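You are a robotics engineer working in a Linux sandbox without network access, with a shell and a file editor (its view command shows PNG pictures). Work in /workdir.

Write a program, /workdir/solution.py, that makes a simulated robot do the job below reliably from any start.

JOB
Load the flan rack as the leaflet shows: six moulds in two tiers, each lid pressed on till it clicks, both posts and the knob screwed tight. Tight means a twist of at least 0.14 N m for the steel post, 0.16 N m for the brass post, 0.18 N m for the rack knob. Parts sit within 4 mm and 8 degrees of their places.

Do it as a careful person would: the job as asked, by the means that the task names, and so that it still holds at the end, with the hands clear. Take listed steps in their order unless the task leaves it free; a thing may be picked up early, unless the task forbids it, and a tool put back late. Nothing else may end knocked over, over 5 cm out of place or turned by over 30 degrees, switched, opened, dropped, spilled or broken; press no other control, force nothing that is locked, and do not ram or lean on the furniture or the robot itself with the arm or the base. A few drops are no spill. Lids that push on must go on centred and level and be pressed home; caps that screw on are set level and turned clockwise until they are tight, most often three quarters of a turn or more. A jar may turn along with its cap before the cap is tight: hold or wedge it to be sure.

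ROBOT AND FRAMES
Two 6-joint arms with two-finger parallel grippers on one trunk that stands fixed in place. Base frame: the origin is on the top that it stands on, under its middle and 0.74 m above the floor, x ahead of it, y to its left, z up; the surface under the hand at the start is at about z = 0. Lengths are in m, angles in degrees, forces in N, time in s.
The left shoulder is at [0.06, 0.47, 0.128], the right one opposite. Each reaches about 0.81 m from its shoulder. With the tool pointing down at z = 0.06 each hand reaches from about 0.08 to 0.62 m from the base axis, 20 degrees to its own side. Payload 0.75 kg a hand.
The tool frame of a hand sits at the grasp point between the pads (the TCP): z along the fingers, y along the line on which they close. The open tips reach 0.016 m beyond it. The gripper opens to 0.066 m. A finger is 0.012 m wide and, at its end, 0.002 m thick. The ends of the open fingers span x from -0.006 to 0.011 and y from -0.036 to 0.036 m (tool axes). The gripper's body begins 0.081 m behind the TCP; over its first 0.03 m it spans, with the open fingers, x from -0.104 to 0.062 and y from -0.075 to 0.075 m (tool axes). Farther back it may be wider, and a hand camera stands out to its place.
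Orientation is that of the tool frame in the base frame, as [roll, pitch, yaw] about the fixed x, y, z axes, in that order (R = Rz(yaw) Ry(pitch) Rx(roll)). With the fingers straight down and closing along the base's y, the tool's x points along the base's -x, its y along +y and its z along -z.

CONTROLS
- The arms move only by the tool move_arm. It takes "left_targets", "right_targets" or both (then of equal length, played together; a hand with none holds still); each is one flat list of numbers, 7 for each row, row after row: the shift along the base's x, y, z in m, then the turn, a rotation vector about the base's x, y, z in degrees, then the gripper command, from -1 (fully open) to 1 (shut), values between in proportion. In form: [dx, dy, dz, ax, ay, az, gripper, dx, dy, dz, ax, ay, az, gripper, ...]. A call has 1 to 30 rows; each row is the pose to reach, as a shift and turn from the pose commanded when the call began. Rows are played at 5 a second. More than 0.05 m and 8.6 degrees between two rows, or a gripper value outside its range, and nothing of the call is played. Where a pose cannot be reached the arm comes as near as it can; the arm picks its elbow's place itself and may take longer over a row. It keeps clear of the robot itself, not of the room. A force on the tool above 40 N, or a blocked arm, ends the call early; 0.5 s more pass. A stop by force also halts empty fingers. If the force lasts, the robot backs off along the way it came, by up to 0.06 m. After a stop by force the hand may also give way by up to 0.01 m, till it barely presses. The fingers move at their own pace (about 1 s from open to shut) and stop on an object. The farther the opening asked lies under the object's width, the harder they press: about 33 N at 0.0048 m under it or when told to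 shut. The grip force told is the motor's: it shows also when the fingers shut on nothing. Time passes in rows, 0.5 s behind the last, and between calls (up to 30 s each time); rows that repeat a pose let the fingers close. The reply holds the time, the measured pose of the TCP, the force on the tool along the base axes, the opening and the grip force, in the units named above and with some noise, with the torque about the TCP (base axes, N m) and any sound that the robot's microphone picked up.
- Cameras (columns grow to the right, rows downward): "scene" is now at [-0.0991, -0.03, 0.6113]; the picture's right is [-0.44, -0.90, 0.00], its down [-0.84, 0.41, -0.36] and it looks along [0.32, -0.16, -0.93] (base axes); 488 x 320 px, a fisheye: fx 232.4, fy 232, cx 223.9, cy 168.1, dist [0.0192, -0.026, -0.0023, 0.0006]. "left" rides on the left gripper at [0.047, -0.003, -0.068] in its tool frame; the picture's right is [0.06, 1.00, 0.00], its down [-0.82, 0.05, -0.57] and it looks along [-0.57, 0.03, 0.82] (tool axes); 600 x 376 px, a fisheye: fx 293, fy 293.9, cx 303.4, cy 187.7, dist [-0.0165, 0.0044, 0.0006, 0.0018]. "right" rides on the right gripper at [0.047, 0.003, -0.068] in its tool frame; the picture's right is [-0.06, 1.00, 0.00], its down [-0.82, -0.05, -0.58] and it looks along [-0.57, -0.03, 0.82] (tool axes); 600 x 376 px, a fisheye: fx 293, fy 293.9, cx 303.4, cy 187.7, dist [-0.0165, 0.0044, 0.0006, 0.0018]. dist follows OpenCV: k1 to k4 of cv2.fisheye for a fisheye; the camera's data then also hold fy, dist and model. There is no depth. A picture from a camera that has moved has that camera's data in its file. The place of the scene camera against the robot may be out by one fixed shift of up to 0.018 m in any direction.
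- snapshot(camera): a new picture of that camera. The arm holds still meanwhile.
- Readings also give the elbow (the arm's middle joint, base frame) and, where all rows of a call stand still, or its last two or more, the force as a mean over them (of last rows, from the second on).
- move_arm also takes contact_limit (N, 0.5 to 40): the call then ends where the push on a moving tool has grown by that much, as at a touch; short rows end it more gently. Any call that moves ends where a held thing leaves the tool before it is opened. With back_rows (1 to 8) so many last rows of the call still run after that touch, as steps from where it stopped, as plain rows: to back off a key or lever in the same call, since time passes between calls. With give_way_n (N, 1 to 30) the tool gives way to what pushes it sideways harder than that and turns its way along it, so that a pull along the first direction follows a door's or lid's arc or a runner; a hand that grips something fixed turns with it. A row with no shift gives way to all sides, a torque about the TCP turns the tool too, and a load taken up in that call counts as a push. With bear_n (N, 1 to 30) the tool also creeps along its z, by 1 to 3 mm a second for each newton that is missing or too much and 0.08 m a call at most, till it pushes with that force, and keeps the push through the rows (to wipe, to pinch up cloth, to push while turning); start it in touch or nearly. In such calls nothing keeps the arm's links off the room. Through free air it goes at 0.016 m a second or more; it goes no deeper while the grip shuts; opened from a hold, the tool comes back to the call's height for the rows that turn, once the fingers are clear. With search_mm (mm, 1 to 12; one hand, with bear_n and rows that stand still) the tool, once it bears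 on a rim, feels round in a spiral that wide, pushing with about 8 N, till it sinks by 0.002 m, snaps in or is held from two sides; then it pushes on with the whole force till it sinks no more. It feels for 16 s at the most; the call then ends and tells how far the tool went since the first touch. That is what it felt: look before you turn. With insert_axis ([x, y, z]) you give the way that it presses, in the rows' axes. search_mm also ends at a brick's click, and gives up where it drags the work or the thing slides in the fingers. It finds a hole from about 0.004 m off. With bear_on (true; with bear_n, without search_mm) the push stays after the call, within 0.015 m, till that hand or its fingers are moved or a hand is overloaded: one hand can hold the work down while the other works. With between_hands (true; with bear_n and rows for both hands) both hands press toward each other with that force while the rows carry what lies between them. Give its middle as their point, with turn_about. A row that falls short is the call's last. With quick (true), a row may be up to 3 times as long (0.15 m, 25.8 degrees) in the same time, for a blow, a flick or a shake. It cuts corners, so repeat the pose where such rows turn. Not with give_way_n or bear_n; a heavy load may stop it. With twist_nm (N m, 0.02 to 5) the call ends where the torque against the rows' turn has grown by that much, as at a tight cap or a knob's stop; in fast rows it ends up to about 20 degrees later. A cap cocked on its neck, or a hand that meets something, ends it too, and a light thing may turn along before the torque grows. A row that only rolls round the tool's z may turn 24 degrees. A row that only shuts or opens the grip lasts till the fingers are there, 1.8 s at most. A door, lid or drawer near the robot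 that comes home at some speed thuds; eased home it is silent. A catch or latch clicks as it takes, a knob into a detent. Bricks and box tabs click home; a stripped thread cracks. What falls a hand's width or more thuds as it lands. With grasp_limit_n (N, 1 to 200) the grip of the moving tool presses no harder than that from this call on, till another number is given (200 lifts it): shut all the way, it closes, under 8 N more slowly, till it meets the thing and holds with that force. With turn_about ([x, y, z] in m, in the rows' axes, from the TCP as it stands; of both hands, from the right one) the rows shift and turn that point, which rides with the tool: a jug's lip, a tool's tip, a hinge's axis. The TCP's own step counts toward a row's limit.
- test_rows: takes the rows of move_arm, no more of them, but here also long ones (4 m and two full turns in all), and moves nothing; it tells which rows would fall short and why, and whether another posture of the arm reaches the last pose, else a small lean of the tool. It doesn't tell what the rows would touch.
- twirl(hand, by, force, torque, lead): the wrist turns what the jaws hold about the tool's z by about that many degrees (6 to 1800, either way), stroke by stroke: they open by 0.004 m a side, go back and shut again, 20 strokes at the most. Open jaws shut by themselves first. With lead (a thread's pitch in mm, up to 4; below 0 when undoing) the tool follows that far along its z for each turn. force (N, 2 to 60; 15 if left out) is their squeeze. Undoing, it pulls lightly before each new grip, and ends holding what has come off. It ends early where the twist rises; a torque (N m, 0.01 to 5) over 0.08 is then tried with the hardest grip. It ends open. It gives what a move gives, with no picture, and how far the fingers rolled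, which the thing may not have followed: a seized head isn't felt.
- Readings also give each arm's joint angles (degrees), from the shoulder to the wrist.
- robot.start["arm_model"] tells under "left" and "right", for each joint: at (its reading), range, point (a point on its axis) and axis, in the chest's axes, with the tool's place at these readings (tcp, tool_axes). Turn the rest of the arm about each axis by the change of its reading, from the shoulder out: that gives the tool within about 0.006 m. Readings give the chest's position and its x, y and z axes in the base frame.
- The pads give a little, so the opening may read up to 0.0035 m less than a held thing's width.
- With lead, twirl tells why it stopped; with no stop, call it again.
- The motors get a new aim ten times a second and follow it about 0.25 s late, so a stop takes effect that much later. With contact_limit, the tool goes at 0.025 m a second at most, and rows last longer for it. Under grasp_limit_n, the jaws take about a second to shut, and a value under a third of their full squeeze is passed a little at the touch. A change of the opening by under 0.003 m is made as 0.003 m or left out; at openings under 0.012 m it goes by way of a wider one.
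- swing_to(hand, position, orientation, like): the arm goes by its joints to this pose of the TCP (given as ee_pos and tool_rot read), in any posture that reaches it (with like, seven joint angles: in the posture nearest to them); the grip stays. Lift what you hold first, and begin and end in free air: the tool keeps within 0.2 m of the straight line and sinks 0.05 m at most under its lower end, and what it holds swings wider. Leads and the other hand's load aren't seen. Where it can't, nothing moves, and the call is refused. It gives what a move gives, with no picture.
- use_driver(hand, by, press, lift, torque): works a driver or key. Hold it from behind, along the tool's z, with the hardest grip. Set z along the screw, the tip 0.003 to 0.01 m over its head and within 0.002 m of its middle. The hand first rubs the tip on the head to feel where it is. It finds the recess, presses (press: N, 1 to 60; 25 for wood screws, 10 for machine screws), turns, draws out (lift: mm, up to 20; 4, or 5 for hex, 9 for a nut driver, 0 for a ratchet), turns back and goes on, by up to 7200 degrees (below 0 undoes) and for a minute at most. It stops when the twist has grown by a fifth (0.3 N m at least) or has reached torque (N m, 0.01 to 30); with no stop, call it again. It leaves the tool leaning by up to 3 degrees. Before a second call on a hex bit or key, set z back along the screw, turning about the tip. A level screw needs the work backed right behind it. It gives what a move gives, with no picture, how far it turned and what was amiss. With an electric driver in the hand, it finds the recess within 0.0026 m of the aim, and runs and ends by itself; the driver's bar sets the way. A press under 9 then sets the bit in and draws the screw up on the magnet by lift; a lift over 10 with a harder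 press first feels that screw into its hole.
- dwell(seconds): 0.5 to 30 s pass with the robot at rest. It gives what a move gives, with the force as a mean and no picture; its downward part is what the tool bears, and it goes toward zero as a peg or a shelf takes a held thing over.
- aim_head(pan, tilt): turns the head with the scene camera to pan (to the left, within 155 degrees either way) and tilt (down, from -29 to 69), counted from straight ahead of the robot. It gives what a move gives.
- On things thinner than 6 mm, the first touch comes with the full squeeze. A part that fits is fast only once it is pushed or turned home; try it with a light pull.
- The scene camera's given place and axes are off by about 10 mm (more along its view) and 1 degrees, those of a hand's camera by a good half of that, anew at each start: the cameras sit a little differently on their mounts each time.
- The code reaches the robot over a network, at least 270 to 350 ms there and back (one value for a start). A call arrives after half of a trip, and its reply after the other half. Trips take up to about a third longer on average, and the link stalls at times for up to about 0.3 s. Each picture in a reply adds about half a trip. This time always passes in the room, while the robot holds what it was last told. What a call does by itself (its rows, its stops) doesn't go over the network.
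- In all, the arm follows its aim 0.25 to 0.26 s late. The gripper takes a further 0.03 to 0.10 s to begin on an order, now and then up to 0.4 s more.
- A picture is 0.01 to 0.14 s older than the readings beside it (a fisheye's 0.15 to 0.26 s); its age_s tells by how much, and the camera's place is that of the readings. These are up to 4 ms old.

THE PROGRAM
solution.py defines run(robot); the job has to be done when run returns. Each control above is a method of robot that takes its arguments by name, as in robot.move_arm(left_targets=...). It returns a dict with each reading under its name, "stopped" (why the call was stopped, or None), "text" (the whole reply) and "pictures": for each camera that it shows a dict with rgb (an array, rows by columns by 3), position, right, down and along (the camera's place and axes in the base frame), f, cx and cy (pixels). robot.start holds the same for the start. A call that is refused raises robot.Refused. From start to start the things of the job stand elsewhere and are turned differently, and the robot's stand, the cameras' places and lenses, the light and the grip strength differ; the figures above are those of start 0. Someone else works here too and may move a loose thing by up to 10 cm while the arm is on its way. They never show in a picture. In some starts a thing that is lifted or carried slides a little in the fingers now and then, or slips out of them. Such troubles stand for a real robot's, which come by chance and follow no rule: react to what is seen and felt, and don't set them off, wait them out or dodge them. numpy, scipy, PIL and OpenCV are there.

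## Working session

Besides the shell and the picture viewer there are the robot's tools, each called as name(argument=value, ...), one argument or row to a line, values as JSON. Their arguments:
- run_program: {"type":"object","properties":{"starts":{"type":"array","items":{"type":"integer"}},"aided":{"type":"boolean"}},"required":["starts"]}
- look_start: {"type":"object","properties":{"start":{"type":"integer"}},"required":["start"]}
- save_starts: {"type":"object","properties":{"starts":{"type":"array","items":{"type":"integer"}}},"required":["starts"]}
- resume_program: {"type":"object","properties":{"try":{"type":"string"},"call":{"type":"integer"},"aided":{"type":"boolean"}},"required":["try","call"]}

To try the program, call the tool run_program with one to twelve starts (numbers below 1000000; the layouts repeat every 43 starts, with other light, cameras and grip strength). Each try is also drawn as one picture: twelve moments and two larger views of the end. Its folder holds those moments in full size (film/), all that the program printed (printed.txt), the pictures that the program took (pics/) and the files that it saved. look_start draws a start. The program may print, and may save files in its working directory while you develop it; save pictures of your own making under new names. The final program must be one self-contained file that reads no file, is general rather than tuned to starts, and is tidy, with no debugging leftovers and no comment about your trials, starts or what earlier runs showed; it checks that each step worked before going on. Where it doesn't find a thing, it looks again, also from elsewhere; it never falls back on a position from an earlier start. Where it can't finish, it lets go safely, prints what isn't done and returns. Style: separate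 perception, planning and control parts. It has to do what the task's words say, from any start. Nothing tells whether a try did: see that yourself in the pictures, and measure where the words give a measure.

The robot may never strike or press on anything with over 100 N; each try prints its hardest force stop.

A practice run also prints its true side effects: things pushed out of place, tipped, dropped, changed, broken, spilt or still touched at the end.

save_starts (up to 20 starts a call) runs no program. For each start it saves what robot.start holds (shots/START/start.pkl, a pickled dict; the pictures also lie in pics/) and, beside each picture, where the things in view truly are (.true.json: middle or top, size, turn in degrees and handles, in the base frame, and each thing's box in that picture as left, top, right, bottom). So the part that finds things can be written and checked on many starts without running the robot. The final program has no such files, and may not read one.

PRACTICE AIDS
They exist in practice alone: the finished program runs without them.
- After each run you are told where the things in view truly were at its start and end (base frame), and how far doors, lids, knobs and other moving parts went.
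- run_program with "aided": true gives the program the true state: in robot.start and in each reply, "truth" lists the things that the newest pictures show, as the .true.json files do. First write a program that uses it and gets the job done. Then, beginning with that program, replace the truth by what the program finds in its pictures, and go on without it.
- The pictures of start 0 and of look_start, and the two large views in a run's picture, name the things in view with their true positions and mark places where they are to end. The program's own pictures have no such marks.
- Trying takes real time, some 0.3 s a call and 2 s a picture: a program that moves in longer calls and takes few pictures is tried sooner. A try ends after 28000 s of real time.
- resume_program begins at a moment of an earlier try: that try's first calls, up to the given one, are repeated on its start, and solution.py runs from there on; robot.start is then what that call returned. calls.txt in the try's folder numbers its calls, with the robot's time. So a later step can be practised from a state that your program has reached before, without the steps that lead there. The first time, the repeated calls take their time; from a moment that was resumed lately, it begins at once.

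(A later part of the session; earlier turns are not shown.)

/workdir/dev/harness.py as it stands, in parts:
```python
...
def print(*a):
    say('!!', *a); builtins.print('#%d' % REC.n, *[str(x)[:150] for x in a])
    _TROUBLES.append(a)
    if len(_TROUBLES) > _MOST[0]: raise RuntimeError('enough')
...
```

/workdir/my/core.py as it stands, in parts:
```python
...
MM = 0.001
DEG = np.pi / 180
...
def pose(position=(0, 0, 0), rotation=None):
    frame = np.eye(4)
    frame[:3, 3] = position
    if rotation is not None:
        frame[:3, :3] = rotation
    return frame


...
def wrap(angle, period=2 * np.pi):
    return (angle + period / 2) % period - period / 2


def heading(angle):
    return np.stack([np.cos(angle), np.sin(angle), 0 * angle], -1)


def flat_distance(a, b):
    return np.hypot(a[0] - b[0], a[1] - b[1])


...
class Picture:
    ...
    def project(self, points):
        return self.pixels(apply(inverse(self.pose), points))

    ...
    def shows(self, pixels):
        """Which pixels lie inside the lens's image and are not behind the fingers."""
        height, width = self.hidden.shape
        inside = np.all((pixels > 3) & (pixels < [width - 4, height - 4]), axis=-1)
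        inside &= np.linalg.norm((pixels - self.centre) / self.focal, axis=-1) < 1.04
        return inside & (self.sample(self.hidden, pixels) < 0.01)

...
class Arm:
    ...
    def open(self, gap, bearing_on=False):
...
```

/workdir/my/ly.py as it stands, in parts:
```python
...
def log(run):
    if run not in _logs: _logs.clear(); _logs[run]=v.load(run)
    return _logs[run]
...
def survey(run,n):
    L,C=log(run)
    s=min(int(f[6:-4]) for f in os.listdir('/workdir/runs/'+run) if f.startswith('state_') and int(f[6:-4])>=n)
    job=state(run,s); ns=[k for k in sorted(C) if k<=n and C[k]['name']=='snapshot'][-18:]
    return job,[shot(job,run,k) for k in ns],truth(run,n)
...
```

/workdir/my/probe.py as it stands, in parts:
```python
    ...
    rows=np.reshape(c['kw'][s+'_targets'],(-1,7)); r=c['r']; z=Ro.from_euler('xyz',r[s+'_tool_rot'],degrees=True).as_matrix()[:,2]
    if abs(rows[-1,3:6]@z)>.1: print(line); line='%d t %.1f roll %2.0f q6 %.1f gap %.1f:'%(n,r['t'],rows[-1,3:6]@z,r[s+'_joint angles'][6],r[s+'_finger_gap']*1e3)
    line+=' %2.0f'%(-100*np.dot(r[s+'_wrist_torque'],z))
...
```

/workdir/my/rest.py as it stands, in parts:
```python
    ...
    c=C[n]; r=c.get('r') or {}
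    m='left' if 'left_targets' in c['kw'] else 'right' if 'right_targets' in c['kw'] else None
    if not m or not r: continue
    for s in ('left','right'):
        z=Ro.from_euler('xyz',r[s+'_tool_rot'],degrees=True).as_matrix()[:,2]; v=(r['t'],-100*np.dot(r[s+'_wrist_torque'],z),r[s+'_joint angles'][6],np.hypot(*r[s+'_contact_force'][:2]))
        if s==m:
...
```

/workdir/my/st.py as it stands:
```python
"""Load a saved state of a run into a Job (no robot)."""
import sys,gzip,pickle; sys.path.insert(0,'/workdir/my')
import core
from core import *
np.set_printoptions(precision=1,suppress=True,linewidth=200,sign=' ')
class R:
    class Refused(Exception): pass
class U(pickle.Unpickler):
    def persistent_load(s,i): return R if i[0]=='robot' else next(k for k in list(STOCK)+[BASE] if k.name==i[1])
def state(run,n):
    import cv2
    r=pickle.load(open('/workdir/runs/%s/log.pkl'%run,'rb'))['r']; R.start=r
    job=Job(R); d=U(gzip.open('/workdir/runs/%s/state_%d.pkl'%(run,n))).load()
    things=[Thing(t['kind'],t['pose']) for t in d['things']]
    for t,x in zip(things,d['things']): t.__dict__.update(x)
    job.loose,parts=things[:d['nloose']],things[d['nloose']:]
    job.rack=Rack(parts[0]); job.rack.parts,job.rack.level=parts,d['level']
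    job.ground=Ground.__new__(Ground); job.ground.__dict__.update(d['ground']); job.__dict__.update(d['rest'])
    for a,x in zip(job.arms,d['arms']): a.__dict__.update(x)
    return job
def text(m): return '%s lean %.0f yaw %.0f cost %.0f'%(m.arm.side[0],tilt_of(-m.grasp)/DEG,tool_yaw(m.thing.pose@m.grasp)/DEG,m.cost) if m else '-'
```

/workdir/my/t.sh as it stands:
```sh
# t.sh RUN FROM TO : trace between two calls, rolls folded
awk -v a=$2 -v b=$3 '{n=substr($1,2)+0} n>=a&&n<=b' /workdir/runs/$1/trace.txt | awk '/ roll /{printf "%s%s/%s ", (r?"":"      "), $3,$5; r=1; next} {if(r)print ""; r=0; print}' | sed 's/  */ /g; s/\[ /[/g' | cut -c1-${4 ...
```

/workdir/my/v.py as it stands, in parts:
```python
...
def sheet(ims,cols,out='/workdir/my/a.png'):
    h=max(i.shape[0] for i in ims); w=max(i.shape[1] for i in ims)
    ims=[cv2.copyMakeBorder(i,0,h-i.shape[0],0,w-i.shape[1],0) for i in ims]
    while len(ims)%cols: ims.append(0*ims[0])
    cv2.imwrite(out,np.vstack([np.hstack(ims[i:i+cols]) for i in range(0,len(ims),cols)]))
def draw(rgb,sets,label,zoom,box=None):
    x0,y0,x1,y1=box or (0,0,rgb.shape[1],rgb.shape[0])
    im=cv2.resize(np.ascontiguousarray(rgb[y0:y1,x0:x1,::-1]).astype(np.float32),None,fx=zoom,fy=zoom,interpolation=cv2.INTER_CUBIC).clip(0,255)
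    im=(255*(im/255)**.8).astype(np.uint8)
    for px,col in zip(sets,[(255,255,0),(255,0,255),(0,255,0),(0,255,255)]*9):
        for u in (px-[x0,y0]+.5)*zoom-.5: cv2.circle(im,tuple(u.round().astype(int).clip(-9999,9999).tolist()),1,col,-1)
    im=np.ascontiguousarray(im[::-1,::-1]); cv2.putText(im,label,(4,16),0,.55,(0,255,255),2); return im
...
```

```bash
cd /workdir/my && cat > yawlog.py <<'E'
from ly import *
run,name,a,b=sys.argv[1],sys.argv[2],int(sys.argv[3]),int(sys.argv[4])
L,C=log(run)
for n in range(a,b+1):
    l=C[n]; r=l.get('r') or {}; T={t['name']:t for t in r.get('truth') or []}
    side='left' if 'left_targets' in l['kw'] or l['kw'].get('camera')=='left' or l['kw'].get('hand')=='left' else 'right'
    t=T.get(name); s='%d %s %s'%(n,l['name'][:4],side[0])
    if side+'_tool_rot' in r:
        R=Rotation.from_euler('xyz',r[side+'_tool_rot'],degrees=True).as_matrix(); yy=np.degrees(np.arctan2(R[1,1],R[0,1]))
        s+=' pos %s yyaw %.1f yslope %.1f gap %.1f'%(np.array(r[side+'_ee_pos'])/MM,yy,np.degrees(np.arcsin(R[2,1])),r[side+'_finger_gap']/MM)
        if t: s+=' | rel %.0f'%wrap((t['yaw']-yy)*DEG)*1 if 0 else ' | rel %.0f'%((t['yaw']-yy+180)%360-180)
    if t: s+=' true %s yaw %.0f tilt %d'%(np.array(t['centre'])/MM,t['yaw'],t['tilt'])
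    print(re.sub(' +',' ',s) if (re:=__import__('re')) else s)
E
python yawlog.py 036_start90 "rack shelf" 818 873
```

```text
818 snap l true [ 381. 126. 13.] yaw -93 tilt 0
819 move l pos [ 377.1 127.2 40.1] yyaw 27.8 yslope 0.5 gap 40.0 | rel -121 true [ 381. 126. 13.] yaw -93 tilt 0
820 move l pos [ 376.6 126.6 29.1] yyaw 28.0 yslope 0.5 gap 40.0 | rel -121 true [ 381. 126. 13.] yaw -93 tilt 0
821 move l pos [ 376. 125.5 29.1] yyaw 28.2 yslope 0.1 gap 40.0 | rel -121 true [ 381. 126. 13.] yaw -93 tilt 0
822 move l pos [ 377. 125.1 29.7] yyaw 28.2 yslope 0.3 gap 20.9 | rel -121 true [ 380. 126. 13.] yaw -93 tilt 0
823 move l pos [ 375.6 126.6 47.4] yyaw 28.6 yslope 0.1 gap 20.9 | rel -121 true [ 379. 128. 31.] yaw -92 tilt 0
824 move l pos [ 315.3 -122.6 150.6] yyaw 25.0 yslope -0.0 gap 20.8 | rel -122 true [ 317. -122. 133.] yaw -97 tilt 1
825 snap l true [ 317. -122. 132.] yaw -97 tilt 1
826 move l pos [ 319.8 -123.5 136.5] yyaw 24.2 yslope 0.5 gap 20.8 | rel -122 true [ 322. -123. 118.] yaw -98 tilt 1
827 move l pos [ 319.8 -122. 116.4] yyaw 24.6 yslope 0.6 gap 20.8 | rel -123 true [ 322. -121. 98.] yaw -98 tilt 1
828 move l pos [ 320.1 -123.5 107.4] yyaw 24.7 yslope 0.5 gap 20.8 | rel -122 true [ 323. -123. 89.] yaw -97 tilt 0
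829 move l pos [ 320.2 -123.5 107.4] yyaw 24.6 yslope 0.5 gap 20.8 | rel -122 true [ 323. -123. 89.] yaw -97 tilt 0
830 move l pos [ 320.4 -124.5 107.4] yyaw 24.6 yslope 0.5 gap 20.2 | rel -115 true [ 323. -123. 89.] yaw -90 tilt 0
831 move l pos [ 320.4 -124.6 107.5] yyaw 24.6 yslope 0.6 gap 20.2 | rel -115 true [ 323. -123. 89.] yaw -90 tilt 0
832 move l pos [ 320.4 -124.5 107.5] yyaw 24.5 yslope 0.7 gap 20.2 | rel -116 true [ 323. -123. 89.] yaw -91 tilt 0
833 move l pos [ 320.6 -123.8 107.2] yyaw 24.4 yslope 0.9 gap 40.1 | rel -115 true [ 323. -123. 89.] yaw -91 tilt 0
834 move l pos [ 321.2 -124.7 120.7] yyaw 24.5 yslope 0.9 gap 40.1 | rel -116 true [ 323. -123. 89.] yaw -91 tilt 0
835 move l pos [294.5 -60.4 201.8] yyaw 24.0 yslope 1.3 gap 66.0 | rel -115 true [ 323. -123. 89.] yaw -91 tilt 0
836 snap l true [ 323. -123. 89.] yaw -91 tilt 0
837 move l pos [ 321.2 -121.9 130.2] yyaw 31.7 yslope 1.0 gap 40.0 | rel -123 true [ 323. -123. 89.] yaw -91 tilt 0
838 move l pos [ 317.8 -122.5 113.2] yyaw 31.8 yslope 0.6 gap 40.0 | rel -123 true [ 323. -123. 89.] yaw -91 tilt 0
839 move l pos [ 317.4 -122.7 107.5] yyaw 31.1 yslope 0.7 gap 40.0 | rel -122 true [ 323. -123. 89.] yaw -91 tilt 0
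840 move l pos [ 318.7 -122.7 108. ] yyaw 31.1 yslope 1.2 gap 40.0 | rel -122 true [ 323. -123. 89.] yaw -91 tilt 0
841 move l pos [ 319.2 -123.3 108.7] yyaw 31.2 yslope 1.2 gap 40.0 | rel -122 true [ 323. -123. 89.] yaw -91 tilt 0
842 move l pos [ 319.5 -123.2 108.9] yyaw 31.1 yslope 1.3 gap 20.8 | rel -122 true [ 323. -122. 89.] yaw -91 tilt 0
843 move l pos [ 319.4 -122.7 108.7] yyaw 30.8 yslope 1.5 gap 20.8 | rel -122 true [ 323. -122. 89.] yaw -91 tilt 0
844 move l pos [ 319.2 -122.2 108.2] yyaw 24.4 yslope 1.2 gap 20.8 | rel -121 true [ 322. -122. 89.] yaw -97 tilt 0
845 move l pos [ 318.9 -122.3 108.3] yyaw 25.1 yslope 1.0 gap 20.8 | rel -122 true [ 322. -122. 89.] yaw -97 tilt 0
846 move l pos [ 319.1 -122.9 108.2] yyaw 25.0 yslope 0.9 gap 20.2 | rel -115 true [ 322. -122. 89.] yaw -90 tilt 0
847 move l pos [ 319.6 -123.6 108. ] yyaw 25.0 yslope 0.9 gap 20.2 | rel -115 true [ 322. -122. 89.] yaw -90 tilt 0
848 move l pos [ 319.7 -124. 107.9] yyaw 25.0 yslope 0.9 gap 20.2 | rel -115 true [ 322. -123. 89.] yaw -90 tilt 0
849 move l pos [ 319.8 -124. 107.9] yyaw 25.0 yslope 0.8 gap 20.2 | rel -115 true [ 322. -123. 89.] yaw -90 tilt 0
850 move l pos [ 319.5 -124. 107.9] yyaw 25.0 yslope 0.7 gap 40.1 | rel -115 true [ 322. -123. 89.] yaw -90 tilt 0
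851 move l pos [ 319.7 -124.5 122.6] yyaw 25.1 yslope 0.7 gap 40.1 | rel -115 true [ 322. -123. 89.] yaw -90 tilt 0
852 move l pos [293.6 -59.4 205.6] yyaw 25.0 yslope 0.7 gap 66.0 | rel -115 true [ 322. -123. 89.] yaw -90 tilt 0
853 snap l true [ 322. -123. 89.] yaw -90 tilt 0
854 move l pos [ 319.2 -122.6 128.5] yyaw 33.3 yslope 0.5 gap 40.0 | rel -123 true [ 322. -123. 89.] yaw -90 tilt 0
855 move l pos [ 318.9 -122.8 115.8] yyaw 32.5 yslope 1.1 gap 40.0 | rel -122 true [ 322. -123. 89.] yaw -90 tilt 0
856 move l pos [ 318. -123.8 106.7] yyaw 32.9 yslope 0.5 gap 40.0 | rel -123 true [ 322. -123. 89.] yaw -90 tilt 0
857 move l pos [ 319.3 -122.5 106.9] yyaw 33.0 yslope 0.9 gap 40.0 | rel -123 true [ 322. -123. 89.] yaw -90 tilt 0
858 move l pos [ 318.9 -124.8 108.7] yyaw 32.7 yslope 0.6 gap 40.0 | rel -123 true [ 322. -123. 89.] yaw -90 tilt 0
859 move l pos [ 318.6 -121.7 108.2] yyaw 32.7 yslope 1.0 gap 40.0 | rel -123 true [ 322. -123. 89.] yaw -90 tilt 0
860 move l pos [ 319.2 -123.9 108.6] yyaw 32.7 yslope 0.9 gap 40.0 | rel -123 true [ 322. -123. 89.] yaw -90 tilt 0
861 move l pos [ 319.2 -123.9 108.7] yyaw 32.7 yslope 0.8 gap 40.0 | rel -123 true [ 322. -123. 89.] yaw -90 tilt 0
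862 move l pos [ 318.8 -122.2 106.5] yyaw 32.8 yslope 1.0 gap 40.0 | rel -123 true [ 322. -123. 89.] yaw -90 tilt 0
863 move l pos [ 318.5 -122.2 107.2] yyaw 32.8 yslope 1.0 gap 40.0 | rel -123 true [ 322. -123. 89.] yaw -90 tilt 0
864 move l pos [ 318.8 -122.7 107.6] yyaw 32.7 yslope 1.0 gap 20.8 | rel -122 true [ 323. -123. 89.] yaw -89 tilt 0
865 move l pos [ 317.6 -122.2 107.8] yyaw 32.3 yslope 1.0 gap 20.8 | rel -122 true [ 321. -122. 89.] yaw -90 tilt 0
866 move l pos [ 318.3 -121.8 107. ] yyaw 25.0 yslope 1.1 gap 20.8 | rel -122 true [ 321. -122. 89.] yaw -97 tilt 0
867 move l pos [ 318.1 -121.3 107. ] yyaw 25.0 yslope 1.0 gap 20.8 | rel -122 true [ 321. -122. 89.] yaw -97 tilt 0
868 move l pos [ 318. -121.4 107. ] yyaw 25.0 yslope 0.9 gap 20.8 | rel -121 true [ 321. -122. 89.] yaw -96 tilt 0
869 move l pos [ 318.2 -120.7 107.3] yyaw 25.0 yslope 1.0 gap 20.2 | rel -114 true [ 321. -121. 89.] yaw -89 tilt 1
870 move l pos [ 318.5 -120.9 108.4] yyaw 25.0 yslope 1.1 gap 40.1 | rel -114 true [ 321. -121. 89.] yaw -89 tilt 0
871 move l pos [ 318.5 -121.6 123.6] yyaw 25.1 yslope 0.9 gap 40.1 | rel -114 true [ 321. -121. 89.] yaw -89 tilt 0
872 move l pos [293.6 -59.5 211.5] yyaw 25.0 yslope 1.0 gap 66.0 | rel -114 true [ 321. -121. 89.] yaw -89 tilt 0
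873 snap l true [ 321. -121. 89.] yaw -89 tilt 0
```

```bash
cd /workdir && cat my/drops.py | head -30; python my/drops.py 2>&1 | cut -c1-200 | tail -40
```

```text
import sys,re,glob; sys.path.insert(0,'/workdir/my')
from v import load
import numpy as np
np.set_printoptions(precision=0,suppress=True,linewidth=200)
for d in sorted(glob.glob('/workdir/runs/0*')):
    try: txt=open(d+'/trace.txt').read()
    except OSError: continue
    run=d.split('/')[-1]
    if sys.argv[1:] and run<sys.argv[1]: continue
    hits=[int(m[1]) for m in re.finditer(r'#(\d+) +> move_arm.*left the tool',txt)]+[int(m[1]) for m in re.finditer(r'#(\d+) !!.*has left the hand',txt)]
    if not hits: continue
    L,C=load(run)
    for n in hits:
        took=[m for m in re.finditer(r'#(\d+) +took (\w+) ([a-z ]+) at (\[[^\]]*\])',txt) if int(m[1])<=n]
        if not took: continue
        t=took[-1]; c=C[n]; s=t[2]; rows=np.reshape(c['kw'].get(s+'_targets',[0]*7),(-1,7))
        base=[x for k in C if k<n for x in (C[k].get('r') or {}).get('truth',[]) if x['name']=='flan rack base']
        p=np.array(c['r'][s+'_ee_pos'])
        row=re.search(r'row (\d+)',c['r']['text'])
        print(run,n,t[3],'calls after take',n-int(t[1]),'row',row and row[1],'of',len(rows),'from',t[4],'at',p*1e3,'dist to base %.0f'%(1e3*np.hypot(*(p-base[-1]['centre'])[:2])) if base else '')
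010_start0 581 brass post calls after take 99 row 3 of 3 from [ 314.7 -308.1    4.1] at [348. -69. 153.] dist to base 11
017_start1 303 steel post calls after take 21 row 6 of 1 from [ 310.6  170.8    7.2] at [222. 368. 245.] dist to base 452
017_start4 832 cover calls after take 1 row 7 of 20 from [ 414.9 -471.3    5.2] at [ 380. -360.  112.] dist to base 245
017_start6 378 steel post calls after take 103 row 1 of 1 from [ 155.    49.1    0.2] at [357. -72.  80.] dist to base 10
017_start6 501 shelf calls after take 32 row 6 of 6 from [165.8 -92.7  -1. ] at [ 309. -306.   81.] dist to base 249
017_start6 1012 lid calls after take 25 row 6 of 6 from [ 467.5 -244.7    7. ] at [ 408. -421.   50.] dist to base 364
021_start14 546 shelf calls after take 1 row 6 of 13 from [183.2 -43.5   0.7] at [295. -50. 158.] dist to base 80
021_start14 607 shelf calls after take 62 row 5 of 6 from [183.2 -43.5   0.7] at [240. -40.  58.] dist to base 137
021_start14 666 shelf calls after take 121 row 6 of 6 from [183.2 -43.5   0.7] at [238. -45.  56.] dist to base 138
022_start4 437 steel post calls after take 135 row 5 of 1 from [221.  -20.9   2.7] at [ 212. -379.  240.] dist to base 281
029_start46 269 steel post calls after take 1 row 10 of 13 from [ 314.3  168.7    5.9] at [218. -17.  88.] dist to base 168
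029_start55 408 shelf calls after take 1 row 12 of 19 from [ 401.6  231.2    6.7] at [292. -21. 154.] dist to base 104
034_start46 564 steel post calls after take 1 row 6 of 12 from [208.6 -25.4   3.1] at [322. -51. 160.] dist to base 59
036_start90 347 steel post calls after take 23 row 6 of 11 from [ 225.3   74.5   34.7] at [ 102. -222.   72.] dist to base 242
```

```bash
cd /workdir && python my/v.py 036_start 100:735b,100:739b,100:746b,104:851b,104:863b,104:866b,95:354b,95:368b,95:412b 3 0.85
```

```text
Traceback (most recent call last):
  File "/workdir/my/v.py", line 37, in <module>
    ims.append(draw(data_of(C,n)['rgb'],[l['pixels'] for l in F],item+' '+' '.join('%.2f'%l['fit'][1] for l in F),zoom,box))
                    ~~~~~~~^^^^^
  File "/workdir/my/v.py", line 16, in data_of
    p=list(C[n]['r']['pictures'].values())[0]
      ~~~~~~~~~~~~~~~~~~~~~~~~~~~~~~~~~~~~^^^
IndexError: list index out of range
```

```bash
cd /workdir && cat > my/near.py <<'E'
"""near.py RUN STOCKCALL x y k : the k survey pictures taken nearest to a place"""
from ly import *
import v
ims=[]
for spec in sys.argv[1:]:
    run,n,x,y,k=spec.split(','); job,P,t=survey(run,int(n)); c=np.array([float(x)/1e3,float(y)/1e3,0.03])
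    P=sorted(P,key=lambda p:flat_distance(p.pose[:3,3],c)-p.shows(p.project(c+.06*heading(np.arange(8)*45*DEG))).mean())
    ims+=[v.draw(p.rgb.astype(np.uint8),[p.project(c[None])],run[3:]+' '+n,.85) for p in P[:int(k)]]
v.sheet(ims,3)
E
cd my; python near.py 036_start100,769,210,110,3 036_start104,874,269,-71,3 036_start95,366,178,-180,2 036_start95,865,208,-192,1
```

```text
(no output)
```

View /workdir/my/a.png

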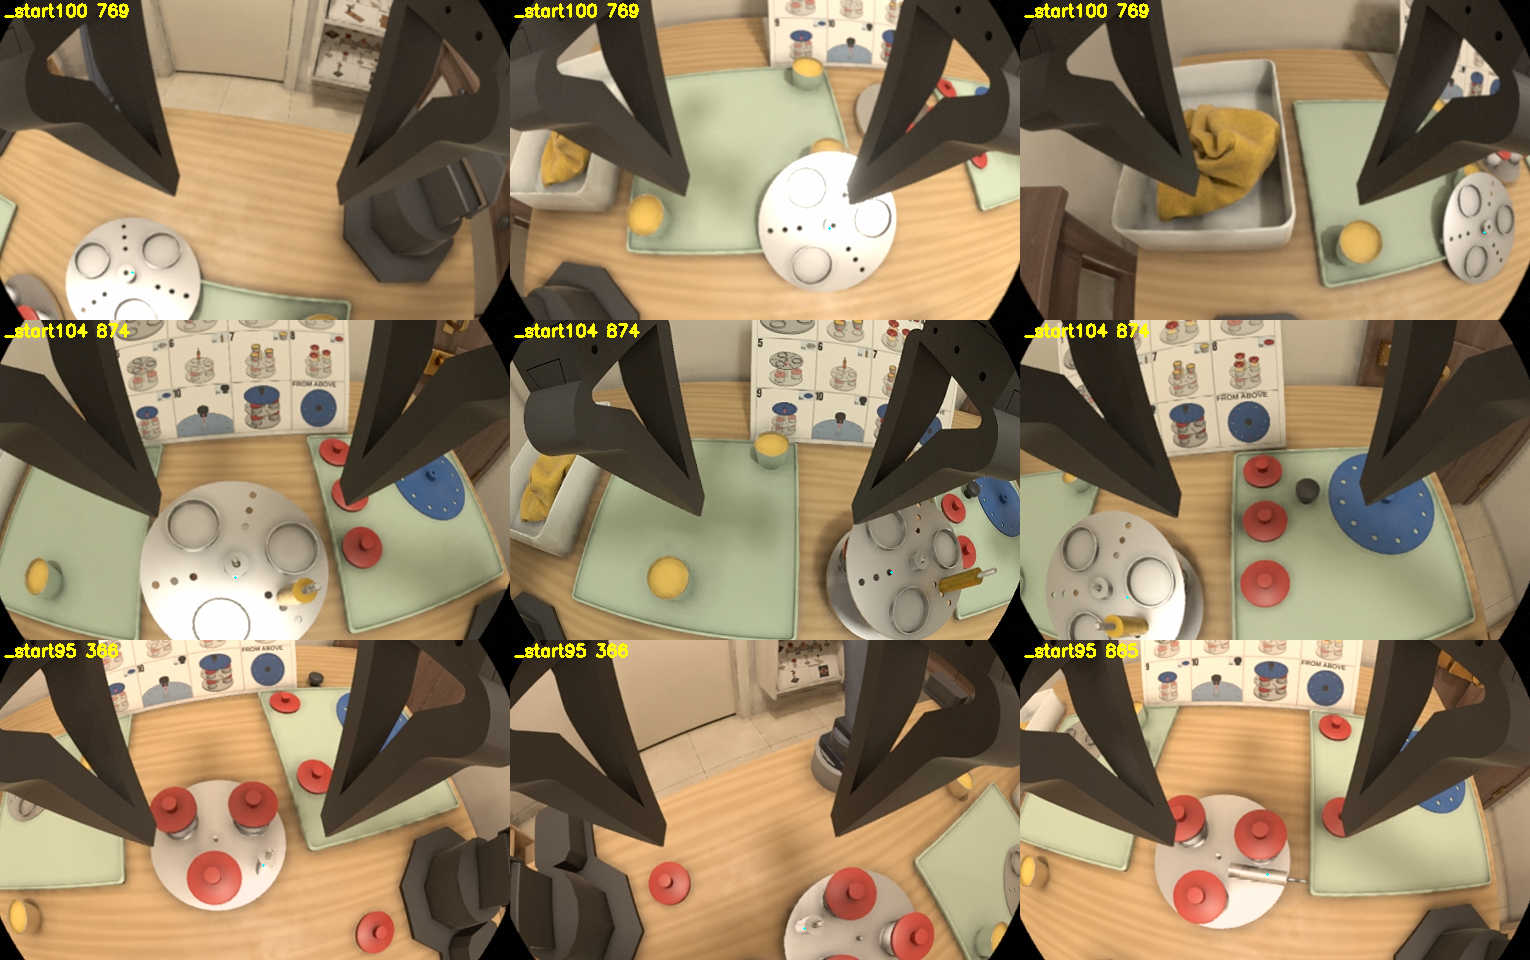

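```bash
cd /workdir && sh my/t.sh 036_start100 419 442 190 | grep -v "stops so far\|stock"; echo; grep -h -A12 "took .* steel post\|took .* brass post" runs/036_*/trace.txt | grep "laying\|sight_held\|release" | sed 's/  */ /g; s/\[ /[/g' | cut -c1-170 | head -50; python - <<'E'
import re,glob,numpy as np
out=[]
for f in sorted(glob.glob('/workdir/runs/02[2-9]*/trace.txt')+glob.glob('/workdir/runs/03[0-4]*/trace.txt')):
    step=None
    for l in open(f):
        if '===' in l: step=l
        if step and ('put on a brass' in step or 'put on a knob' in step) and 'sight_rack' in l:
            v=re.findall(r'-?\d+\.\d*',l.split(' d ')[1]); out.append((float(v[5]),'knob' in step,f[14:26],l.split()[0]))
for k in (False,True):
    y=np.array([o[0] for o in out if o[1]==k]); print(k,len(y),y.std().round(2),[o for o in out if o[1]==k and abs(o[0])>1.8])
E
```

```text
#419 lying steel post pics 5 sup 0.78 mid [185.8 5.5 10.8] axis [57.4 -81.9 -1.3] (array([185., 5., 10.]), 90, 36.0)
#423 settle n 1 [-0.1 0.5] z 26.33 tilt [-0. -0.3] elbow 104
#426 settle n 2 [0.4 0.3] z -1.11 tilt [-0.2 -0.2] elbow 105
#428 shut gap 18.10 N 33.50
#429 took right steel post at [159.4 43.2 11.4] lean 50 yaw 125 cost 15 true [184. 5.] z 66.0 tilt 90 yaw 36.0
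#429 laying home [98. -252. 0.] tilt 0
#433 sight_held steel post shot 433 sup 0.72 67 d [-3. -26.5 -0.1] [-18.9 1.7 -0.5]
#435 release: foot [98.8 -252.5 -4.4] tilt 0.3 q [80.3 7.8 119.4 0.2 82.7 -4.4] true [101. -245.] z 1.0 tilt 18 yaw -71.0
#438 laid down [('steel post', 90)]
#438 === t 919 cpu 79 put on a steel post 4
#438 choose right steel post at [98. -252. 0.] lean 0 yaw 80 cost 41 spot None seat [376.9 -68.9 14.4]
#440 sight_rack rack shot 440 sup 0.61 146 d [-2.4 0.9 -0.7] [0.1 0.4 0.2]
#440 preview seat shift [0. 0. 0.]
#442 sight steel post shot 442 sup 0.25 25 d [-0.9 0.5 -3. ] [-0. -0.2 -0. ]
#442 !! Trouble: the steel post is not where it was seen.

#286 laying home [220. -2. 0.] tilt 0
#347 laying home [54. 230. 0.] tilt 0
#350 sight_held steel post shot 350 sup 0.61 59 d [-0.8 -0.7 -0.4] [-3.8 -0.7 0. ]
#352 release: foot [54.6 227.9 -0.1] tilt 0.7 q [128. -23.6 169.4 -91.1 46.9 136.7] true [52. 228.] z 0.0 tilt 3 yaw -41.0
#365 laying home [210. -26. 0.] tilt 0
#429 laying home [98. -252. 0.] tilt 0
#433 sight_held steel post shot 433 sup 0.72 67 d [-3. -26.5 -0.1] [-18.9 1.7 -0.5]
#435 release: foot [98.8 -252.5 -4.4] tilt 0.3 q [80.3 7.8 119.4 0.2 82.7 -4.4] true [101. -245.] z 1.0 tilt 18 yaw -71.0
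#514 laying home [121.8 -150.3 9.5] tilt 90
#517 release: foot [120.4 -150.5 10.7] tilt 90.1 q [75. -0.2 132.7 -0.2 46.1 -36.7] true [136. -195.] z -2.0 tilt 90 yaw 19.0
#539 laying home [82. -188. 0.] tilt 0
#543 sight_held steel post shot 543 sup 0.88 66 d [-0.2 -0.7 2.7] [1.8 -1. 0. ]
#545 release: foot [81.7 -189.6 0.1] tilt 0.5 q [80.6 30.7 94.9 7.4 104.3 4.5] true [83. -190.] z 0.0 tilt 1 yaw -102.0
#568 sight_held steel post shot 568 sup 0.67 51 d [0. -0.9 -0.1] [-0.2 -0.8 0. ]
#572 sight_held steel post shot 572 sup 0.58 44 d [0.9 0.6 -0.2] [0.6 -0.8 -0. ]
#244 laying home [146. 22. 0.] tilt 0
#308 laying home [96. 128. 0.] tilt 0
#312 sight_held steel post shot 312 sup 0.68 70 d [3.8 -4.7 0.1] [-3.5 -1.8 0. ]
#314 release: foot [95.3 127.1 -1.6] tilt 0.6 q [110.9 0. 146.8 -95.4 43.7 136.7] true [99. 129.] z 0.0 tilt 2 yaw -77.0
#332 laying home [148. 36. 0.] tilt 0
#388 laying home [148. 28. 0.] tilt 0
#390 sight_held steel post shot 390 sup 0.82 61 d [-0.1 1.4 0.3] [0.3 -0.4 0. ]
#392 release: foot [148.8 26.5 -0.9] tilt 0.4 q [79.5 23.5 89.6 -2.7 65. -2.1] true [153. 30.] z 0.0 tilt 0 yaw -61.0
#415 sight_held steel post shot 415 sup 0.81 64 d [0.1 1.1 -2. ] [0.7 -0.7 -0. ]
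#420 sight_held steel post shot 420 sup 0.71 56 d [0.2 1.7 -0.3] [1.4 -0.3 0. ]
#732 laying home [21.2 -160.2 9.5] tilt 90
#736 release: foot [20.7 -159.4 9.9] tilt 90.2 q [97.4 7.3 125.2 -7.5 56.4 -34.9] 
#762 laying home [82. -318. 0.] tilt 0
#766 sight_held brass post shot 766 sup 0.67 47 d [0.1 -2. -0.1] [-2.4 -0.4 0. ]
#768 release: foot [82.4 -317.7 -0.9] tilt 0.3 q [79.2 10.5 128.6 5.3 86.9 2.4] 
#262 laying home [148. 48. 0.] tilt 0
#324 laying home [93.8 -160.3 9.5] tilt 90
#327 release: foot [91.9 -160.4 12.5] tilt 90.1 q [79.4 -2.7 136.1 -0.4 49. -27.5] true [100. -208.] z -3.0 tilt 90 yaw 18.0
#412 laying home [134. -292. 0.] tilt 0
#415 sight_held steel post shot 415 sup 0.60 64 d [3.8 -1.7 0.9] [-2.2 -4.3 0. ]
#417 release: foot [136.4 -291.3 0.4] tilt 1.1 q [115.1 -0.6 146.7 -45.8 79.2 154.7] true [130. -295.] z 0.0 tilt 2 yaw 49.0
#576 laying home [54. -172. 0.] tilt 0
#580 sight_held steel post shot 580 sup 0.57 58 d [0.5 3.1 -0.6] [3.3 -0.2 -0. ]
#582 release: foot [54.2 -167.5 2.8] tilt 1.3 q [122.9 -7.2 155.8 -94.2 51.1 144.1] true [49. -170.] z 0.0 tilt 3 yaw -162.0
#605 sight_held steel post shot 605 sup 0.73 54 d [-1.2 0.4 -1.4] [0. 1.1 0. ]
#610 sight_held steel post shot 610 sup 0.72 53 d [0.9 0.5 0.2] [0.7 -0.7 -0. ]
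#1163 laying home [54. -210. 0.] tilt 0
#1166 sight_held brass post shot 1166 sup 0.57 56 d [0.5 -0.3 -1.8] [2.1 1.1 -0. ]
#1168 release: foot [52.7 -208.6 1.7] tilt 0.8 q [55.4 -10.9 163.9 93.4 51.9 -144.4] 
#238 laying home [148. 12. 0.] tilt 0
#298 laying home [120. -240. 0.] tilt 0
#301 sight_held steel post shot 301 sup 0.59 42 d [-0.4 0.9 2.5] [0.2 -0.3 -0. ]
#303 release: foot [120.2 -240.2 -0.8] tilt 0.2 q [93.3 18.5 114.6 -19.8 92. -13.9] true [123. -243.] z 0.0 tilt 2 yaw -63.0
#813 laying home [178. -152. 0.] tilt 0
#816 sight_held steel post shot 816 sup 0.43 38 d [-0.7 4.2 -9.2] [15.5 2.7 0. ]
False 49 0.32 []
True 49 0.35 []
```

```bash
cd /workdir; wc -l src/*.py dev/*.py; cat src/a_geometry.py src/b_picture.py
```

```text
   184 src/a_geometry.py
   157 src/b_picture.py
   341 src/c_parts.py
   508 src/d_search.py
   259 src/e_plan.py
   302 src/f_arm.py
   622 src/g_job.py
    37 dev/drop2.py
    31 dev/drop_test.py
    30 dev/e1.py
    42 dev/e2.py
   158 dev/e3.py
   224 dev/e4.py
    54 dev/e5.py
    27 dev/e_fine.py
    18 dev/exp_more.py
    26 dev/exp_twist.py
   181 dev/harness.py
    30 dev/kin.py
    42 dev/load_test.py
    44 dev/press_test.py
    43 dev/press_test2.py
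   137 dev/tmp_parts.py
    58 dev/vis.py
    39 dev/x0.py
  3594 total
"""Load the flan rack: two tiers of three lidded moulds, two posts, shelf, cover and knob.

The file has five parts: geometry, perception, planning, control and the job itself.
Poses are 4 x 4 matrices in the robot's base frame; lengths are in m, angles in rad.
"""
from collections import namedtuple
from functools import partial
from itertools import product

import cv2
import numpy as np
from scipy.ndimage import gaussian_filter1d, maximum_filter1d
from scipy.optimize import least_squares
from scipy.spatial.transform import Rotation

# ======================================================================================
# Geometry
# ======================================================================================
MM = 0.001
DEG = np.pi / 180
UP = np.array([0.0, 0.0, 1.0])


class Trouble(Exception):
    """A step did not work."""


def rot(vector):
    return cv2.Rodrigues(np.array(vector, float))[0]


def rotvec(matrix):
    return Rotation.from_matrix(matrix).as_rotvec()


def pose(position=(0, 0, 0), rotation=None):
    frame = np.eye(4)
    frame[:3, 3] = position
    if rotation is not None:
        frame[:3, :3] = rotation
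    return frame


def inverse(frame):
    return pose(-frame[:3, :3].T @ frame[:3, 3], frame[:3, :3].T)


def apply(frame, points):
    return np.asarray(points) @ frame[:3, :3].T + frame[:3, 3]


def nudged(frame, step):
    """The frame shifted by step[:3] and turned about its own origin by step[3:]."""
    return pose(frame[:3, 3] + step[:3], rot(step[3:]) @ frame[:3, :3])


def step_between(start, end):
    return np.r_[end[:3, 3] - start[:3, 3], rotvec(end[:3, :3] @ start[:3, :3].T)]


def raised(frame, height):
    return pose(frame[:3, 3] + height * UP, frame[:3, :3])


def upright(position, yaw=0.0):
    return pose(position, rot(yaw * UP))


def yaw_of(frame):
    return np.arctan2(frame[1, 0] - frame[0, 1], frame[0, 0] + frame[1, 1])


def tilt_of(frame):
    return np.arccos(np.clip(frame[2, 2], -1, 1))


def wrap(angle, period=2 * np.pi):
    return (angle + period / 2) % period - period / 2


def heading(angle):
    return np.stack([np.cos(angle), np.sin(angle), 0 * angle], -1)


def flat_distance(a, b):
    return np.hypot(a[0] - b[0], a[1] - b[1])


def span(half, step):
    count = int(round(half / step))
    return np.arange(-count, count + 1) * step


def turned(frame, yaw):
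    """The frame turned about its own z."""
    return frame @ upright((0, 0, 0), yaw)


def tool_rotation(yaw, lean=0.0):
    """Fingers down, the camera looking toward yaw, the tips leaning that way by lean."""
    return rot(yaw * UP) @ rot([0, -lean, 0]) @ np.diag([-1.0, 1.0, -1.0])


def tool_yaw(tool):
    return yaw_of(tool[:3, :3] @ tool_rotation(0))


class Kinematics:
    """The six moving joints of one arm, from the robot's own arm model.

    swing and spin tell which way the first joint turns about the vertical, and the last about the tool's z.
    """

    JOINTS = [0, 1, 3, 4, 5, 6]
    STRAIGHTEST = 14 * DEG

    def __init__(self, model, chest):
        def pick(key):
            return np.array(model[key], float)[self.JOINTS]
        self.home = pick('at') * DEG
        self.points = pick('point') + chest
        self.axes = pick('axis') / np.linalg.norm(pick('axis'), axis=1)[:, None]
        self.low, self.high = pick('range').T * DEG
        axes = Rotation.from_matrix(np.array(model['tool_axes']).T).as_matrix()
        self.tool = pose(np.array(model['tcp']) + chest, axes)
        self.axes[5] = axes[:, 2] * np.sign(self.axes[5] @ axes[:, 2])
        self.points[5] = self.tool[:3, 3]
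        self.shoulder = self.points[1]
        self.swing, self.spin = np.sign(self.axes[0, 2]), np.sign(self.axes[5] @ axes[:, 2])
        self.wrist = np.r_[apply(inverse(self.tool), self.points[4]), 1]
        self.longest = self.stretch(self.forward(np.r_[self.home[:2], self.STRAIGHTEST, self.home[3:]]))

    def chain(self, q):
        """The tool's pose and its Jacobian."""
        turn, shift, points, axes = np.eye(3), np.zeros(3), [], []
        for axis, point, angle in zip(self.axes, self.points, q - self.home):
            points.append(turn @ point + shift)
            axes.append(turn @ axis)
            turn = turn @ rot(axis * angle)
            shift = points[-1] - turn @ point
        tool = pose(shift, turn) @ self.tool
        return tool, np.vstack([np.cross(axes, tool[:3, 3] - points).T, np.array(axes).T])

    def forward(self, q):
        return self.chain(q)[0]

    def stretch(self, tools):
        """How far from the shoulder the wrist is at these tool poses."""
        return np.linalg.norm((tools @ self.wrist)[..., :3] - self.shoulder, axis=-1)

    def drawn_in(self, tool, spare=0.0):
        """The pose, shifted level toward the shoulder if need be, so that the arm has this much reach to spare."""
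        wrist = (tool @ self.wrist)[:3]
        reach = np.sqrt(max((self.longest - spare) ** 2 - (wrist[2] - self.shoulder[2]) ** 2, 0))
        return pose(min(reach - flat_distance(wrist, self.shoulder), 0) * heading(self.azimuth(wrist))) @ tool

    def bends(self, tools):
        """By how much the wrist is bent at these poses; negative where the forearm has to roll over for it."""
        upper, fore = (np.linalg.norm(np.cross(self.points[k] - self.points[2], self.axes[2])) for k in (1, 4))
        wrists, length = tools @ self.wrist, self.stretch(tools)
        slope = np.arcsin((wrists[:, 2] - self.shoulder[2]) / length) - np.arccos(
            np.minimum((fore ** 2 + length ** 2 - upper ** 2) / (2 * fore * length), 1))
        ahead, up = (tools[:, :3, 2] * heading(self.azimuth(wrists.T))).sum(1), tools[:, 2, 2]
        along, down = ahead * np.cos(slope) + up * np.sin(slope), ahead * np.sin(slope) - up * np.cos(slope)
        return np.arccos(np.clip(along, -1, 1)) * np.sign(down + 0.1)

    def azimuth(self, point):
        return np.arctan2(point[1] - self.shoulder[1], point[0] - self.shoulder[0])

    def roll(self, tool):
        """How far the camera looks away from the direction in which the arm reaches."""
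        return wrap(tool_yaw(tool) - self.azimuth(tool @ self.wrist))

    def solve(self, target, seed):
        """Joint angles near the seed that give this pose, or None."""
        q = np.array(seed, float)
        for _ in range(25):
            tool, jacobian = self.chain(q)
            error = step_between(tool, target)
            if np.abs(error).max() < 1e-6:
                return q
            change = np.linalg.solve(jacobian.T @ jacobian + 1e-7 * np.eye(6), jacobian.T @ error)
            q += change * min(1.0, 0.5 / np.abs(change).max())
        return None


# ======================================================================================
# Perception: pictures and edge fitting
# ======================================================================================
Edges = namedtuple('Edges', 'points along outward channel sign strength')
Fit = namedtuple('Fit', 'pose support matches spread')


class Picture:
    """A fisheye picture with the pose of its camera (x right, y down, z along the view)."""

    def __init__(self, data, camera=None, joints=None, gap=None):
        self.camera, self.joints, self.gap = camera, joints, gap
        self.rgb = data['rgb'].astype(np.float32)
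        self.focal = np.array([data['f'], data.get('fy', data['f'])])
        self.centre = np.array([data['cx'], data['cy']])
        self.dist = np.array(data['dist'], float)
        axes = np.array([data['right'], data['down'], data['along']], float).T
        self.pose = pose(data['position'], Rotation.from_matrix(axes).as_matrix())
        self.channels = {}
        self.hidden = np.zeros(self.rgb.shape[:2], np.float32)

    def pixels(self, points):
        """Pixels of points given in the camera's frame."""
        radius = np.maximum(np.hypot(points[..., 0], points[..., 1]), 1e-9)
        angle = np.arctan2(radius, points[..., 2])
        bent = angle * (1 + angle ** 2 * np.polyval(self.dist[::-1], np.minimum(angle, 1.4) ** 2))
        return points[..., :2] * (bent / radius)[..., None] * self.focal + self.centre

    def project(self, points):
        return self.pixels(apply(inverse(self.pose), points))

    def channel(self, name):
        if name not in self.channels:
            red, green, blue = self.rgb.transpose(2, 0, 1)
            total = red + green + blue + 30
            self.channels[name] = {
                'colour': lambda: self.rgb,
                'light': lambda: total / 300,
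                'shade': lambda: np.log(total),
                'red': lambda: 3 * (red - green) / total,
                'yellow': lambda: (6 * green - red - 5 * blue) / total,
                'warm': lambda: 3 * (red - blue) / total,
                'lively': lambda: self.channel('shade') + self.channel('yellow'),
            }[name]()
        return self.channels[name]

    def softened(self, name):
        if (name, 'soft') not in self.channels:
            self.channels[name, 'soft'] = cv2.GaussianBlur(self.channel(name), (0, 0), 1.1)
        return self.channels[name, 'soft']

    def sample(self, image, pixels):
        grid = pixels.reshape(-1, pixels.shape[-2], 2).astype(np.float32)
        values = cv2.remap(image, grid[..., 0], grid[..., 1], cv2.INTER_LINEAR,
                           borderMode=cv2.BORDER_REPLICATE)
        return values.reshape(pixels.shape[:-1] + image.shape[2:])

    def shows(self, pixels):
        """Which pixels lie inside the lens's image and are not behind the fingers."""
        height, width = self.hidden.shape
        inside = np.all((pixels > 3) & (pixels < [width - 4, height - 4]), axis=-1)
        inside &= np.linalg.norm((pixels - self.centre) / self.focal, axis=-1) < 1.04
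        return inside & (self.sample(self.hidden, pixels) < 0.01)

    def find_edges(self, frame, edges, reach):
        """Search across each model edge; gives the pixels found, their normals and masks."""
        local = inverse(self.pose) @ frame
        at = self.pixels(apply(local, edges.points))
        along = self.pixels(apply(local, edges.points + 1e-4 * edges.along)) - at
        along /= np.linalg.norm(along, axis=1)[:, None] + 1e-12
        normal = along[:, ::-1] * [1, -1]
        outward = self.pixels(apply(local, edges.points + 1e-4 * edges.outward)) - at
        normal *= np.where((outward * normal).sum(1) < 0, -1, 1)[:, None]
        offsets = np.arange(-reach - 2, reach + 2.01, 0.5)
        grid = at[:, None] + offsets[None, :, None] * normal[:, None]
        image = self.channel(edges.channel)
        profile = sum(self.sample(image, grid + side * along[:, None])
                      for side in (-1.5, -0.5, 0.5, 1.5)) / 4
        slope = 2 * gaussian_filter1d(profile, 1.6, axis=1, order=1, mode='nearest')
        if edges.channel == 'colour':
            slope = np.linalg.norm(slope, axis=2) / (profile.mean((1, 2))[:, None] + 10)
        slope = slope * edges.sign if edges.sign else np.abs(slope)
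        merit = slope * np.exp(-0.5 * (offsets / (1.2 * reach)) ** 2)
        best = merit[:, 4:-4].argmax(1) + 4
        before, peak, after = (slope[np.arange(len(at)), best + k] for k in (-1, 0, 1))
        fine = np.clip(0.5 * (before - after) / (before - 2 * peak + after - 1e-12), -0.5, 0.5)
        found = at + (offsets[best] + 0.5 * fine)[:, None] * normal
        visible = self.shows(at)
        good = (peak >= np.maximum(before, after)) & (peak > edges.strength)
        return found, normal, visible & good & self.shows(found), visible


def circle_edges(radius, height, channel, sign, strength, count=72, centre=(0, 0)):
    outward = heading(np.arange(count) * 2 * np.pi / count)
    points = radius * outward + [centre[0], centre[1], height]
    return Edges(points, np.cross(UP, outward), outward, channel, sign, strength)


def line_edges(start, end, outward, channel, sign, strength, count=12, margin=0.1):
    start, end = np.array(start, float), np.array(end, float)
    points = start + np.linspace(margin, 1 - margin, count)[:, None] * (end - start)
    along = np.tile((end - start) / np.linalg.norm(end - start), (count, 1))
    return Edges(points, along, np.tile(outward, (count, 1)), channel, sign, strength)


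def only(edges, keep):
    return edges._replace(points=edges.points[keep], along=edges.along[keep],
                          outward=edges.outward[keep])


def facing(edges, eye):
    """How squarely each edge's outward side faces the eye, seen from above (tangent of the angle)."""
    sight = eye - edges.points
    return (sight * edges.outward).sum(1) / np.maximum(np.abs(sight[:, 2]), 1e-6)


def fit_edges(picture, model, guess, sigma, reaches, covered=None):
    """Fit a pose so that the model's edges lie on those in the picture.

    model(eye) lists the edges seen from a point in the model's frame; sigma is how far the
    pose may lie from the guess; covered(points) tells which points other parts hide.
    """
    step, to_camera = np.zeros(6), inverse(picture.pose)
    for reach in reaches:
        frame = nudged(guess, step)
        matches, visible = [], 0
        for edges in model(apply(inverse(frame), picture.pose[:3, 3])):
            if covered is not None and len(edges.points):
                edges = only(edges, ~covered(apply(frame, edges.points)))
            if len(edges.points):
                found, normal, good, shown = picture.find_edges(frame, edges, reach)
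                matches.append(np.hstack([edges.points, found, normal])[good])
                visible += shown.sum()
        if sum(map(len, matches)) < 8:
            return Fit(guess, 0.0, 0, sigma)
        points, found, normal = np.split(np.vstack(matches), [3, 5], axis=1)

        def misses(change):
            seen = picture.pixels(apply(to_camera @ nudged(guess, change), points))
            return ((seen - found) * normal).sum(1)

        for scale in np.maximum(reach * np.array([0.6, 0.35, 0.2, 0.12, 0.12]), 0.35):
            miss = misses(step)
            slopes = np.array([misses(step + 1e-6 * unit) - miss for unit in np.eye(6)]).T / 1e-6
            weight = 1 / (1 + (miss / scale) ** 2) / max(scale, 0.6) ** 2
            information = slopes.T @ (slopes * weight[:, None])
            step = step - np.linalg.solve(information + np.diag(sigma ** -2.0),
                                          slopes.T @ (weight * miss) + step / sigma ** 2)
    close = (np.abs(misses(step)) < 0.9).sum()
    spread = np.sqrt(np.diag(np.linalg.inv(information + np.diag(sigma ** -2.0))))
    return Fit(nudged(guess, step), close / max(visible, 1), close, spread)


def sigmas(flat, height, tilt, turn=1e-6):
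    return np.array([flat, flat, height, tilt, tilt, turn], float)
```

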